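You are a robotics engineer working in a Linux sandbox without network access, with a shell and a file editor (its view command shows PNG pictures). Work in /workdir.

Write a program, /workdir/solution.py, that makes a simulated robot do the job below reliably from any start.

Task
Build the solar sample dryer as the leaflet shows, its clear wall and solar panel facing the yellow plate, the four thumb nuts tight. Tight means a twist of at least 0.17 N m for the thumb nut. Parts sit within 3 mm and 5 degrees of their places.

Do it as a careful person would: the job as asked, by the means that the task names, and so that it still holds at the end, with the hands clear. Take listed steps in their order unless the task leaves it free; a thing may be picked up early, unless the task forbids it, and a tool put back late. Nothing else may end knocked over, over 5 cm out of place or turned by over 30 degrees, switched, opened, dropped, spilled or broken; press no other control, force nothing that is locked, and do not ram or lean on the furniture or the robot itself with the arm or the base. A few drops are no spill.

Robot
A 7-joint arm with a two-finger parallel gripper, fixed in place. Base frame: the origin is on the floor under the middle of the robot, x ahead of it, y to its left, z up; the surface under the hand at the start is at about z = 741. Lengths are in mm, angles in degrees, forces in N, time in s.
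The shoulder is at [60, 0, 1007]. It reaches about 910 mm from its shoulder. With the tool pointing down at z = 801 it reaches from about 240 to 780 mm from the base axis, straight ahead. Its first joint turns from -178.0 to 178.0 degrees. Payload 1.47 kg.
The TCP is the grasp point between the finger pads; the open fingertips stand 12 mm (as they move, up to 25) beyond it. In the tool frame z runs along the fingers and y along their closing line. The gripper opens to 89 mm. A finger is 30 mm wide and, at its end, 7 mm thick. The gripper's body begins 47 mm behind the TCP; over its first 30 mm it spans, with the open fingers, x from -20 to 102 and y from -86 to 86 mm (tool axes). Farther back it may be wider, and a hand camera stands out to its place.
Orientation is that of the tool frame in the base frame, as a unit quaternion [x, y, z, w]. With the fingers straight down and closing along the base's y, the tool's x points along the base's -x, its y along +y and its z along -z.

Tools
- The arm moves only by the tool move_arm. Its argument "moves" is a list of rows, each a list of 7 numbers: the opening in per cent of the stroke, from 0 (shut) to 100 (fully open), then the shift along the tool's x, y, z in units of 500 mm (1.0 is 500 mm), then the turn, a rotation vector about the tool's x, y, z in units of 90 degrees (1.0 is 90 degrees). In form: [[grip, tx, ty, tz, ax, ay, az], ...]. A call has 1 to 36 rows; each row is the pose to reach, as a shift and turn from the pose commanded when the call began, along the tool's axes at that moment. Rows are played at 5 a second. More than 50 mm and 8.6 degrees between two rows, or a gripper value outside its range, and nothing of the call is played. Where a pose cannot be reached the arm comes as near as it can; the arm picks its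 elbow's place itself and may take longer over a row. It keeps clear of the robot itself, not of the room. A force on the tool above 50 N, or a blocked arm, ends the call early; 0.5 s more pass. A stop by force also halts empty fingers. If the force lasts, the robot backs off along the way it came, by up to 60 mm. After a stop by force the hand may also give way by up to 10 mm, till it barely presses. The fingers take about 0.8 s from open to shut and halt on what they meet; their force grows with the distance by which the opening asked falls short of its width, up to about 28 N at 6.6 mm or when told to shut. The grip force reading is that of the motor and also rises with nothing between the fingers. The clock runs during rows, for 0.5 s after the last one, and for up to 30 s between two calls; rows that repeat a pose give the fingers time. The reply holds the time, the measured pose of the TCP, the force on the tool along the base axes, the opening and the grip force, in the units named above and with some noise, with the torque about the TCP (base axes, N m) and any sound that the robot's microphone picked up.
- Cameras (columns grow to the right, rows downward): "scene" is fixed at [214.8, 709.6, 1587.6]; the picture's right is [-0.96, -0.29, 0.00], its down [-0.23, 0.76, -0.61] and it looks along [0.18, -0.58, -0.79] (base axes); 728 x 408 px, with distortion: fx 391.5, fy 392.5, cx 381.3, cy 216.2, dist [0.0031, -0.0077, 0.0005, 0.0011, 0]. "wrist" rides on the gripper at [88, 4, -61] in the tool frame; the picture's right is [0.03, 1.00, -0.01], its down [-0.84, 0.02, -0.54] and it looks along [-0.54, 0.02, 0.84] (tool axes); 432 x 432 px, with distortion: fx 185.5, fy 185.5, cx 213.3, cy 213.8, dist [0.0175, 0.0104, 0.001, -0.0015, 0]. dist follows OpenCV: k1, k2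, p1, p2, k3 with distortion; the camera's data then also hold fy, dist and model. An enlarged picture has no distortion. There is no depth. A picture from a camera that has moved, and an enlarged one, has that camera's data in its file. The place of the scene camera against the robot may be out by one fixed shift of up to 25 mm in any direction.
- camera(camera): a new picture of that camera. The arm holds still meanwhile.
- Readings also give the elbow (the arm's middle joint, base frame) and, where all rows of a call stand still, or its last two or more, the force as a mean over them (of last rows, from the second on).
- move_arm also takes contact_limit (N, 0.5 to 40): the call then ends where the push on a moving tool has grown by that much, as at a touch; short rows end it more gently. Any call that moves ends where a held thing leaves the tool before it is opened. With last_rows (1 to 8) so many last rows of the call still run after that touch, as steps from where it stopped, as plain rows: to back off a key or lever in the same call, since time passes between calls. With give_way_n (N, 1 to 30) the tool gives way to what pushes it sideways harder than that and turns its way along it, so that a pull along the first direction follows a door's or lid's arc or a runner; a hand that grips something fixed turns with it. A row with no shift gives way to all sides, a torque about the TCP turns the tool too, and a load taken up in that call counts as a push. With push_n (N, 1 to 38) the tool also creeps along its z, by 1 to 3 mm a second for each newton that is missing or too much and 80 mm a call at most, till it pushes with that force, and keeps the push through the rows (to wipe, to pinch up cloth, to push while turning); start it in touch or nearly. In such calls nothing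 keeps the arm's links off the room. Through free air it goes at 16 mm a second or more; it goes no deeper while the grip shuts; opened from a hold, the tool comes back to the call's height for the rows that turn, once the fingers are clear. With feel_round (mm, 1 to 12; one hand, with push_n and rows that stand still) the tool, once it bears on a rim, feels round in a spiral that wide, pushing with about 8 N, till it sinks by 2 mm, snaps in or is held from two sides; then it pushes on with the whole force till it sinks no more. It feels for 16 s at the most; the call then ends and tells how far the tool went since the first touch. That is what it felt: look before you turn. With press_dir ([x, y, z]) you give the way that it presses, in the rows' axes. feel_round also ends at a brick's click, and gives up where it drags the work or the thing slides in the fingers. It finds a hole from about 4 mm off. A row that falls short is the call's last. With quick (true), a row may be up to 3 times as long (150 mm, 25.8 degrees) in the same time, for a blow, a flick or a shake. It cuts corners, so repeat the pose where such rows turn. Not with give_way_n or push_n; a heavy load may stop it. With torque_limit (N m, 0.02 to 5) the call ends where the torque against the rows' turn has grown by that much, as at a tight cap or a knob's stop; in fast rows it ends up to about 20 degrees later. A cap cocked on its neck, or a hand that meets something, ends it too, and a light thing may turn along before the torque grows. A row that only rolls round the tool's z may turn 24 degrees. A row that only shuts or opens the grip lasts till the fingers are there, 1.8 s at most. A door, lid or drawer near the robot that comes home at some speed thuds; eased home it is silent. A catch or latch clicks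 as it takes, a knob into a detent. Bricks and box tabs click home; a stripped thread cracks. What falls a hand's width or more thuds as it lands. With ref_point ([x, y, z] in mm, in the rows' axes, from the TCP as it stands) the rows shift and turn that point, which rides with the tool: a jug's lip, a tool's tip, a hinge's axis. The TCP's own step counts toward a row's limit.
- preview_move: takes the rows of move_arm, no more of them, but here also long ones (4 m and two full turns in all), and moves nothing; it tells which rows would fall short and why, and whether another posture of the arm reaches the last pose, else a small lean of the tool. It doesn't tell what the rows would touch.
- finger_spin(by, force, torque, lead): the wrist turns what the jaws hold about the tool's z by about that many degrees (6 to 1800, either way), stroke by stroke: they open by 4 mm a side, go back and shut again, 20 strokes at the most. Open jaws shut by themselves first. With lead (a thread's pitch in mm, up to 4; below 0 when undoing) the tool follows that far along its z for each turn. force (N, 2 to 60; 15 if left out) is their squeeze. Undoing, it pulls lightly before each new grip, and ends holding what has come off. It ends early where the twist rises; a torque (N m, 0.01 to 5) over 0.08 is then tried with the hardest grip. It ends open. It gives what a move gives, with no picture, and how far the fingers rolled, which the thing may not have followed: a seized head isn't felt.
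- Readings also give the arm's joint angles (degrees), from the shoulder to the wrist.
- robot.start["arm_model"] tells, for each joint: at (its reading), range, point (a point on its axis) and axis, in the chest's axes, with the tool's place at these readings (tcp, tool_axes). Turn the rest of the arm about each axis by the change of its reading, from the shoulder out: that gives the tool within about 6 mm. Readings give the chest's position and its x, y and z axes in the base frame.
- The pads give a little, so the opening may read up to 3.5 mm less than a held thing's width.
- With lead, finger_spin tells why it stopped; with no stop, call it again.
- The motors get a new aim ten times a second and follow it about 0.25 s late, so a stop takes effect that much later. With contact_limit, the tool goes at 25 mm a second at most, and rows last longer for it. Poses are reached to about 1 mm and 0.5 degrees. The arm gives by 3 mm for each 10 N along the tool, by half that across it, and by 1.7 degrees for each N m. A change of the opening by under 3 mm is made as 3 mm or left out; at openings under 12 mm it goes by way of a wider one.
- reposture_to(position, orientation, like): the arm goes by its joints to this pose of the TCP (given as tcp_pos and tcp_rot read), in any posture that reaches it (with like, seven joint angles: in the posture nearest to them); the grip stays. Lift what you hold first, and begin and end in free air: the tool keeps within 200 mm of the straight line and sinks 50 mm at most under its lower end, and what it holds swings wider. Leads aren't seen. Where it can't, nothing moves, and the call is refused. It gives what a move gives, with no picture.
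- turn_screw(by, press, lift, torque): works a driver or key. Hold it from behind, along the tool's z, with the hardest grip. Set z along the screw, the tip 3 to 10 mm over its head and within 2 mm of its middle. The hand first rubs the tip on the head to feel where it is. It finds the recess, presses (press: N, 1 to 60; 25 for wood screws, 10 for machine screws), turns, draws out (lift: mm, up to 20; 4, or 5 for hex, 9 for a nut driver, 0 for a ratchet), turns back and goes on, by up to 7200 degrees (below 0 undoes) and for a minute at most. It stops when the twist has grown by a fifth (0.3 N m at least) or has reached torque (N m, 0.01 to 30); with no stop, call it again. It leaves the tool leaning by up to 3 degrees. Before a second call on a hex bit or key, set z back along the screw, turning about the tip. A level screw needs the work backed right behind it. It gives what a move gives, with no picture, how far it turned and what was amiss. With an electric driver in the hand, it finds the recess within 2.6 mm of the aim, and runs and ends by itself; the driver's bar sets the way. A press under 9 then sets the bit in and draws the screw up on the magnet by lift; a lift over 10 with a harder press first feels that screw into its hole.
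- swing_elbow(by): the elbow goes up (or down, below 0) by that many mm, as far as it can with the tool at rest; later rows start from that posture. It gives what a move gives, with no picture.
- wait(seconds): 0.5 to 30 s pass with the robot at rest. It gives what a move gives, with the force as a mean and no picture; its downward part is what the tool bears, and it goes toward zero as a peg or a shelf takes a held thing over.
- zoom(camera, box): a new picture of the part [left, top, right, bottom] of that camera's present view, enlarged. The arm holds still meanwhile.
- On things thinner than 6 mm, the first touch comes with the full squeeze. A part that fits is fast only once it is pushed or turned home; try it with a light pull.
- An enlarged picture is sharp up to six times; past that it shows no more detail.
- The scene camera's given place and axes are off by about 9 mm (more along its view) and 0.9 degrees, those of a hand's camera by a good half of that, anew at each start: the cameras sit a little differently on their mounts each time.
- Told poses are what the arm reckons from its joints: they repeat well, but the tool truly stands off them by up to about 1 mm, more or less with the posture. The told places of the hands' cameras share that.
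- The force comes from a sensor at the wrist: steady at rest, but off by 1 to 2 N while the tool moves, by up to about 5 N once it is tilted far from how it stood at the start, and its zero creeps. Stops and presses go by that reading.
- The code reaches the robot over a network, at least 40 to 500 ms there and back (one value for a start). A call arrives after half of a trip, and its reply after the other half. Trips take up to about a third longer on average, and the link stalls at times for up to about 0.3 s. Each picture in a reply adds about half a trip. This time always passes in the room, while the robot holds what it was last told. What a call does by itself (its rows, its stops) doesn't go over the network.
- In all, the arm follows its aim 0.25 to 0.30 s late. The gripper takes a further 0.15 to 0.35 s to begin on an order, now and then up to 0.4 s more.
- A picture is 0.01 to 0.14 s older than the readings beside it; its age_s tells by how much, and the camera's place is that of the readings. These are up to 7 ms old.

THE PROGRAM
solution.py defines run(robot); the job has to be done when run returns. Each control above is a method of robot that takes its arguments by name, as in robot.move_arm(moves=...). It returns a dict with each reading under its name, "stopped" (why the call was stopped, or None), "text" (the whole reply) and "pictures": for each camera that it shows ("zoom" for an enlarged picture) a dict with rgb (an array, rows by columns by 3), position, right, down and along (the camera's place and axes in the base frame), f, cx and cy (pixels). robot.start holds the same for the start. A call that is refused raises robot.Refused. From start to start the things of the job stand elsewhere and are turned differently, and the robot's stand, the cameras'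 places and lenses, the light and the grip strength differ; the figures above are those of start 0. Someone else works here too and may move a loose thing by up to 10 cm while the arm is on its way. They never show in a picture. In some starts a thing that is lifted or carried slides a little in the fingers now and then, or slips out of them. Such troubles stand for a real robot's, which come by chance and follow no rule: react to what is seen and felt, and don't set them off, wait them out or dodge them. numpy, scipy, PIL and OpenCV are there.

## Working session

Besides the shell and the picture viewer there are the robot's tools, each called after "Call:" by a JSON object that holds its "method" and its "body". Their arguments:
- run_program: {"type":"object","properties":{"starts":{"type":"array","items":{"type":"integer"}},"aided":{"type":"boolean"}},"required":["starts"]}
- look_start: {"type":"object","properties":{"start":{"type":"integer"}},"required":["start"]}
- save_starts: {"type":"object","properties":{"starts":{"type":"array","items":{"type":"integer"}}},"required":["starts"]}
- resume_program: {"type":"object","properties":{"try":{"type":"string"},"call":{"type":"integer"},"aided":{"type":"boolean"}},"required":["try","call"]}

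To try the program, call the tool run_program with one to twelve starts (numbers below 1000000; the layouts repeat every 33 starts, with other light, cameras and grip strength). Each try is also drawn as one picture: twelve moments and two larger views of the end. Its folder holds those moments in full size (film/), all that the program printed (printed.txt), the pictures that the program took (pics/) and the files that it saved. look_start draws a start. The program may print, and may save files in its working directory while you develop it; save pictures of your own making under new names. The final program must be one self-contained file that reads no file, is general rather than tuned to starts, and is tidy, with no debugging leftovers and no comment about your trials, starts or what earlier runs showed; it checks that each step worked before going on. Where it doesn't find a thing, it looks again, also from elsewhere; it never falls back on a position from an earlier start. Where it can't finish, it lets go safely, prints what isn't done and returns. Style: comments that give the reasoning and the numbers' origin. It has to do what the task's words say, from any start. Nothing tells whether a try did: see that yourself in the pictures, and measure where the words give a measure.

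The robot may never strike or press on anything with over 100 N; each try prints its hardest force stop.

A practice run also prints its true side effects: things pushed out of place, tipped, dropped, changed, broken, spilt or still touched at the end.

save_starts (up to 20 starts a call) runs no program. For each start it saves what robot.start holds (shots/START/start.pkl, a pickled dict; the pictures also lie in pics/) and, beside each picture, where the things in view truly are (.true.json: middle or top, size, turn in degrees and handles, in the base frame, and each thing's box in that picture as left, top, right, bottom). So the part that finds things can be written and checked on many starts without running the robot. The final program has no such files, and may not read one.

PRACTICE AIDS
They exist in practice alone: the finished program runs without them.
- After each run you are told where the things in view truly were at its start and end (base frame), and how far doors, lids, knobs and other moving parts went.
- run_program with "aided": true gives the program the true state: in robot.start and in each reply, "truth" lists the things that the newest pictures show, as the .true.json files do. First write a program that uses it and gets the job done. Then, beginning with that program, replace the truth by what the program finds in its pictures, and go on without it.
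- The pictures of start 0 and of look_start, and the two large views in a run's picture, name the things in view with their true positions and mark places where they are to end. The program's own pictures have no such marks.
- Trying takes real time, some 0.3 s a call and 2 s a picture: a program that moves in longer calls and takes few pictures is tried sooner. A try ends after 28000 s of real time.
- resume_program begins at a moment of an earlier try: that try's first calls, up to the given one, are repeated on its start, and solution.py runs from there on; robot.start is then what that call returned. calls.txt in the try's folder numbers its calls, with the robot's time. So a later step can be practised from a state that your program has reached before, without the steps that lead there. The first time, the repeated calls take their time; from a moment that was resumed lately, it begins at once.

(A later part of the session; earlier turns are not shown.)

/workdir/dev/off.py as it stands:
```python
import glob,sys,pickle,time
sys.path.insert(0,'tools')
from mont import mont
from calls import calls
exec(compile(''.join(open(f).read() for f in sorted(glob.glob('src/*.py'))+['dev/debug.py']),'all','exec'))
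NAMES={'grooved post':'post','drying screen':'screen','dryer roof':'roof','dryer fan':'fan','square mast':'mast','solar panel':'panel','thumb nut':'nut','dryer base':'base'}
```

```bash
cd /workdir && (python dev/t_plan.py fallen 0 2 > /tmp/o1 2>&1 & python dev/t_plan.py fallen 10 7 > /tmp/o2 2>&1; wait); cat /tmp/o1 /tmp/o2 | cut -c1-150 | awk '!/^nut/ || n++%8<2' | head -100
```

```text
== 0
post tilt 90 [(0, 45, 1.7), (1, 45, 4.3)] 0s
post tilt 90 [(0, 28, 3.6), (1, 28, 3.2)] 0s
post tilt 90 [(0, 28, 3.3), (1, 28, 2.6)] 0s
post tilt 90 [(0, 28, 2.7), (1, 28, 2.6)] 1s
black wall tilt 90 [(0, 41, 1.6), (3, 41, 1.7), (3, 56, 3.4), (12, 56, 3.9), (12, 23, 1.8), (1, 23, 2.1)] 0s
louvred wall tilt 90 shove (array([ 41., 577., 768.,  -0.,   0., -19.]), array([ 37., 592., 768.])) 1s
louvred wall tilt 90 [(0, 62, 5.0), (26, 62, 2.3), (26, 10, 2.9), (1, 10, 1.4)] 0s
screen tilt 90 [(0, 33, 4.6), (1, 33, 2.1)] 0s
screen tilt 180 shove (array([ 37., 327., 768.,  -0.,  -0.,   7.]), array([ 36., 371., 768.])) 0s
screen tilt 90 [(0, 53, 3.3), (9, 53, 4.0), (9, 0, 0.1), (1, 0, 0.2)] 0s
screen tilt 180 shove (array([ 52., 508., 768.,  -0.,  -0.,  52.]), array([ 49., 537., 768.])) 1s
clear wall tilt 90 [(0, 78, 4.1), (46, 78, 3.4), (46, 11, 1.8), (1, 11, 2.2)] 0s
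nut tilt 90 [(0, 28, 2.6), (1, 28, 2.9)] 1s
nut tilt 180 shove (array([ 35., 373., 768.,  -0.,  -0.,  35.]), array([ 31., 411., 768.])) 2s
fan tilt 90 [(0, 24, 0.5), (95, 24, 0.6), (95, 23, 2.0), (1, 23, 2.3)] 1s
fan tilt 180 shove (array([-40., 452., 768.,  -0.,   0., -40.]), array([-36., 487., 768.])) 1s
mast tilt 90 [(0, 28, 3.0), (1, 28, 2.6)] 1s
panel tilt 67 shove (array([-47., 566., 815.,  -0.,  -0.,  25.]), array([-49., 599., 801.])) 0s
panel tilt 40 shove (array([-48., 569., 827.,  -0.,  -0.,  21.]), array([-48., 593., 813.])) 0s
panel tilt 160 shove (array([-48., 538., 784.,  -0.,  -0.,  37.]), array([-44., 564., 784.])) 1s
== 2
post tilt 90 [(0, 46, 2.2), (1, 46, 3.1)] 0s
post tilt 90 [(0, 27, 2.0), (1, 27, 3.6)] 0s
post tilt 90 [(0, 46, 2.8), (1, 46, 3.1)] 0s
post tilt 90 [(0, 46, 2.3), (1, 46, 3.1)] 0s
black wall tilt 90 [(0, 47, 3.6), (46, 47, 4.4), (46, 21, 1.7), (1, 21, 2.7)] 0s
louvred wall tilt 90 shove (array([ 16., 460., 776.,  -0.,  -0.,  16.]), array([ 14., 503., 776.])) 4s
louvred wall tilt 90 [(0, 52, 2.7), (52, 52, 4.5), (52, 37, 3.1), (55, 37, 3.9), (55, 1, 0.5), (1, 1, 0.2)] 1s
screen tilt 90 [(0, 53, 3.2), (81, 53, 4.0), (81, 0, 0.1), (1, 0, 0.4)] 1s
screen tilt 180 shove (array([ 44., 303., 776.,  -0.,   0., -16.]), array([ 46., 349., 776.])) 1s
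screen tilt 90 [(0, 28, 2.8), (1, 28, 2.2)] 0s
screen tilt 180 shove (array([ 56., 545., 776.,  -0.,   0., -34.]), array([ 58., 583., 776.])) 1s
clear wall tilt 90 [(0, 50, 1.8), (30, 50, 1.9), (30, 64, 3.5), (52, 64, 3.2), (52, 10, 1.6), (1, 10, 2.4)] 3s
fan tilt 90 [(0, 36, 0.5), (125, 36, 0.5), (125, 5, 1.4), (1, 5, 2.6)] 1s
fan tilt 180 shove (array([ -9., 568., 776.,  -0.,   0.,  -9.]), array([ -8., 613., 776.])) 1s
mast tilt 90 [(0, 46, 2.5), (1, 46, 2.9)] 0s
panel tilt 67 shove (array([-26., 422., 824.,  -0.,  -0.,  29.]), array([-22., 442., 808.])) 1s
panel tilt 40 shove (array([-25., 420., 836.,  -0.,   0., -31.]), array([-23., 442., 822.])) 0s
panel tilt 160 shove (array([-19., 445., 792.,  -0.,   0., -37.]), array([-23., 467., 792.])) 1s
== 10
post tilt 90 [(0, 28, 2.9), (1, 28, 2.6)] 1s
post tilt 90 [(0, 29, 4.0), (1, 29, 2.6)] 1s
post tilt 90 [(0, 24, 1.0), (96, 24, 0.9), (96, 46, 2.2), (1, 46, 3.1)] 2s
post tilt 90 [(0, 24, 0.9), (46, 24, 1.0), (46, 28, 2.7), (1, 28, 2.6)] 2s
black wall tilt 90 shove (array([ 24., 606., 758.,  -0.,  -0.,  24.]), array([ 26., 566., 758.])) 0s
louvred wall tilt 90 shove (array([ 28., 609., 758.,  -0.,   0.,  -2.]), array([ 28., 564., 758.])) 0s
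louvred wall tilt 90 [(0, 86, 4.3), (10, 86, 2.4), (10, 4, 2.1), (1, 4, 1.8)] 0s
screen tilt 90 [(0, 33, 4.5), (1, 33, 1.8)] 0s
screen tilt 180 shove (array([ 17., 361., 758.,  -0.,  -0.,  17.]), array([ 24., 376., 758.])) 0s
screen tilt 90 [(0, 28, 2.6), (1, 28, 2.3)] 0s
screen tilt 180 shove (array([ 47., 350., 758.,  -0.,  -0.,  47.]), array([ 42., 382., 758.])) 1s
clear wall tilt 90 [(0, 69, 4.4), (32, 69, 2.3), (32, 9, 3.8), (1, 9, 0.9)] 0s
fan tilt 90 [(0, 36, 0.5), (124, 36, 0.5), (124, 5, 1.5), (1, 5, 2.7)] 1s
fan tilt 180 shove (array([-47., 580., 758.,  -0.,   0., -47.]), array([-44., 612., 758.])) 1s
mast tilt 90 [(0, 36, 1.2), (93, 36, 1.2), (93, 46, 2.5), (1, 46, 3.0)] 2s
panel tilt 67 shove (array([-56., 624., 803.,  -0.,  -0.,  17.]), array([-55., 591., 789.])) 0s
panel tilt 40 shove (array([-57., 618., 814.,  -0.,  -0.,  39.]), array([-55., 600., 801.])) 0s
panel tilt 160 shove (array([-59., 585., 774.,  -0.,   0., -26.]), array([-55., 569., 774.])) 0s
== 7
post tilt 90 [(0, 46, 2.6), (1, 46, 3.4)] 1s
post tilt 90 [(0, 46, 2.5), (1, 46, 3.0)] 1s
post tilt 90 [(0, 46, 2.4), (1, 46, 3.0)] 1s
post tilt 90 [(0, 46, 2.2), (1, 46, 3.1)] 1s
black wall tilt 90 [(0, 57, 5.2), (26, 57, 3.7), (26, 11, 2.0), (1, 11, 2.4)] 0s
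louvred wall tilt 90 shove (array([ 43., 477., 772.,  -0.,   0., -17.]), array([ 49., 467., 772.])) 1s
louvred wall tilt 90 [(0, 62, 4.7), (26, 62, 3.0), (26, 4, 2.2), (1, 4, 1.7)] 0s
screen tilt 90 [(0, 33, 4.2), (1, 33, 1.8)] 0s
screen tilt 180 shove (array([ 81., 461., 772.,  -0.,   0.,  -9.]), array([ 75., 470., 772.])) 1s
screen tilt 90 [(0, 29, 1.9), (1, 29, 3.1)] 0s
screen tilt 180 shove (array([ 76., 468., 772.,  -0.,   0., -14.]), array([ 71., 481., 772.])) 1s
clear wall tilt 90 [(0, 63, 1.4), (45, 63, 1.5), (45, 57, 3.3), (51, 57, 3.7), (51, 3, 3.0), (1, 3, 1.3)] 1s
fan tilt 90 [(0, 36, 0.5), (125, 36, 0.5), (125, 5, 1.5), (1, 5, 2.6)] 1s
fan tilt 180 shove (array([ 17., 563., 772.,  -0.,  -0.,  17.]), array([ 16., 608., 772.])) 1s
mast tilt 90 [(0, 46, 3.0), (1, 46, 2.9)] 0s
panel tilt 67 shove (array([ 13., 620., 818.,  -0.,  -0.,  44.]), array([ 11., 596., 803.])) 0s
panel tilt 40 shove (array([ 11., 608., 829.,  -0.,  -0.,  12.]), array([ 13., 613., 815.])) 0s
panel tilt 160 shove (array([  8., 609., 788.,  -0.,  -0.,  26.]), array([ 10., 580., 788.])) 1s
```

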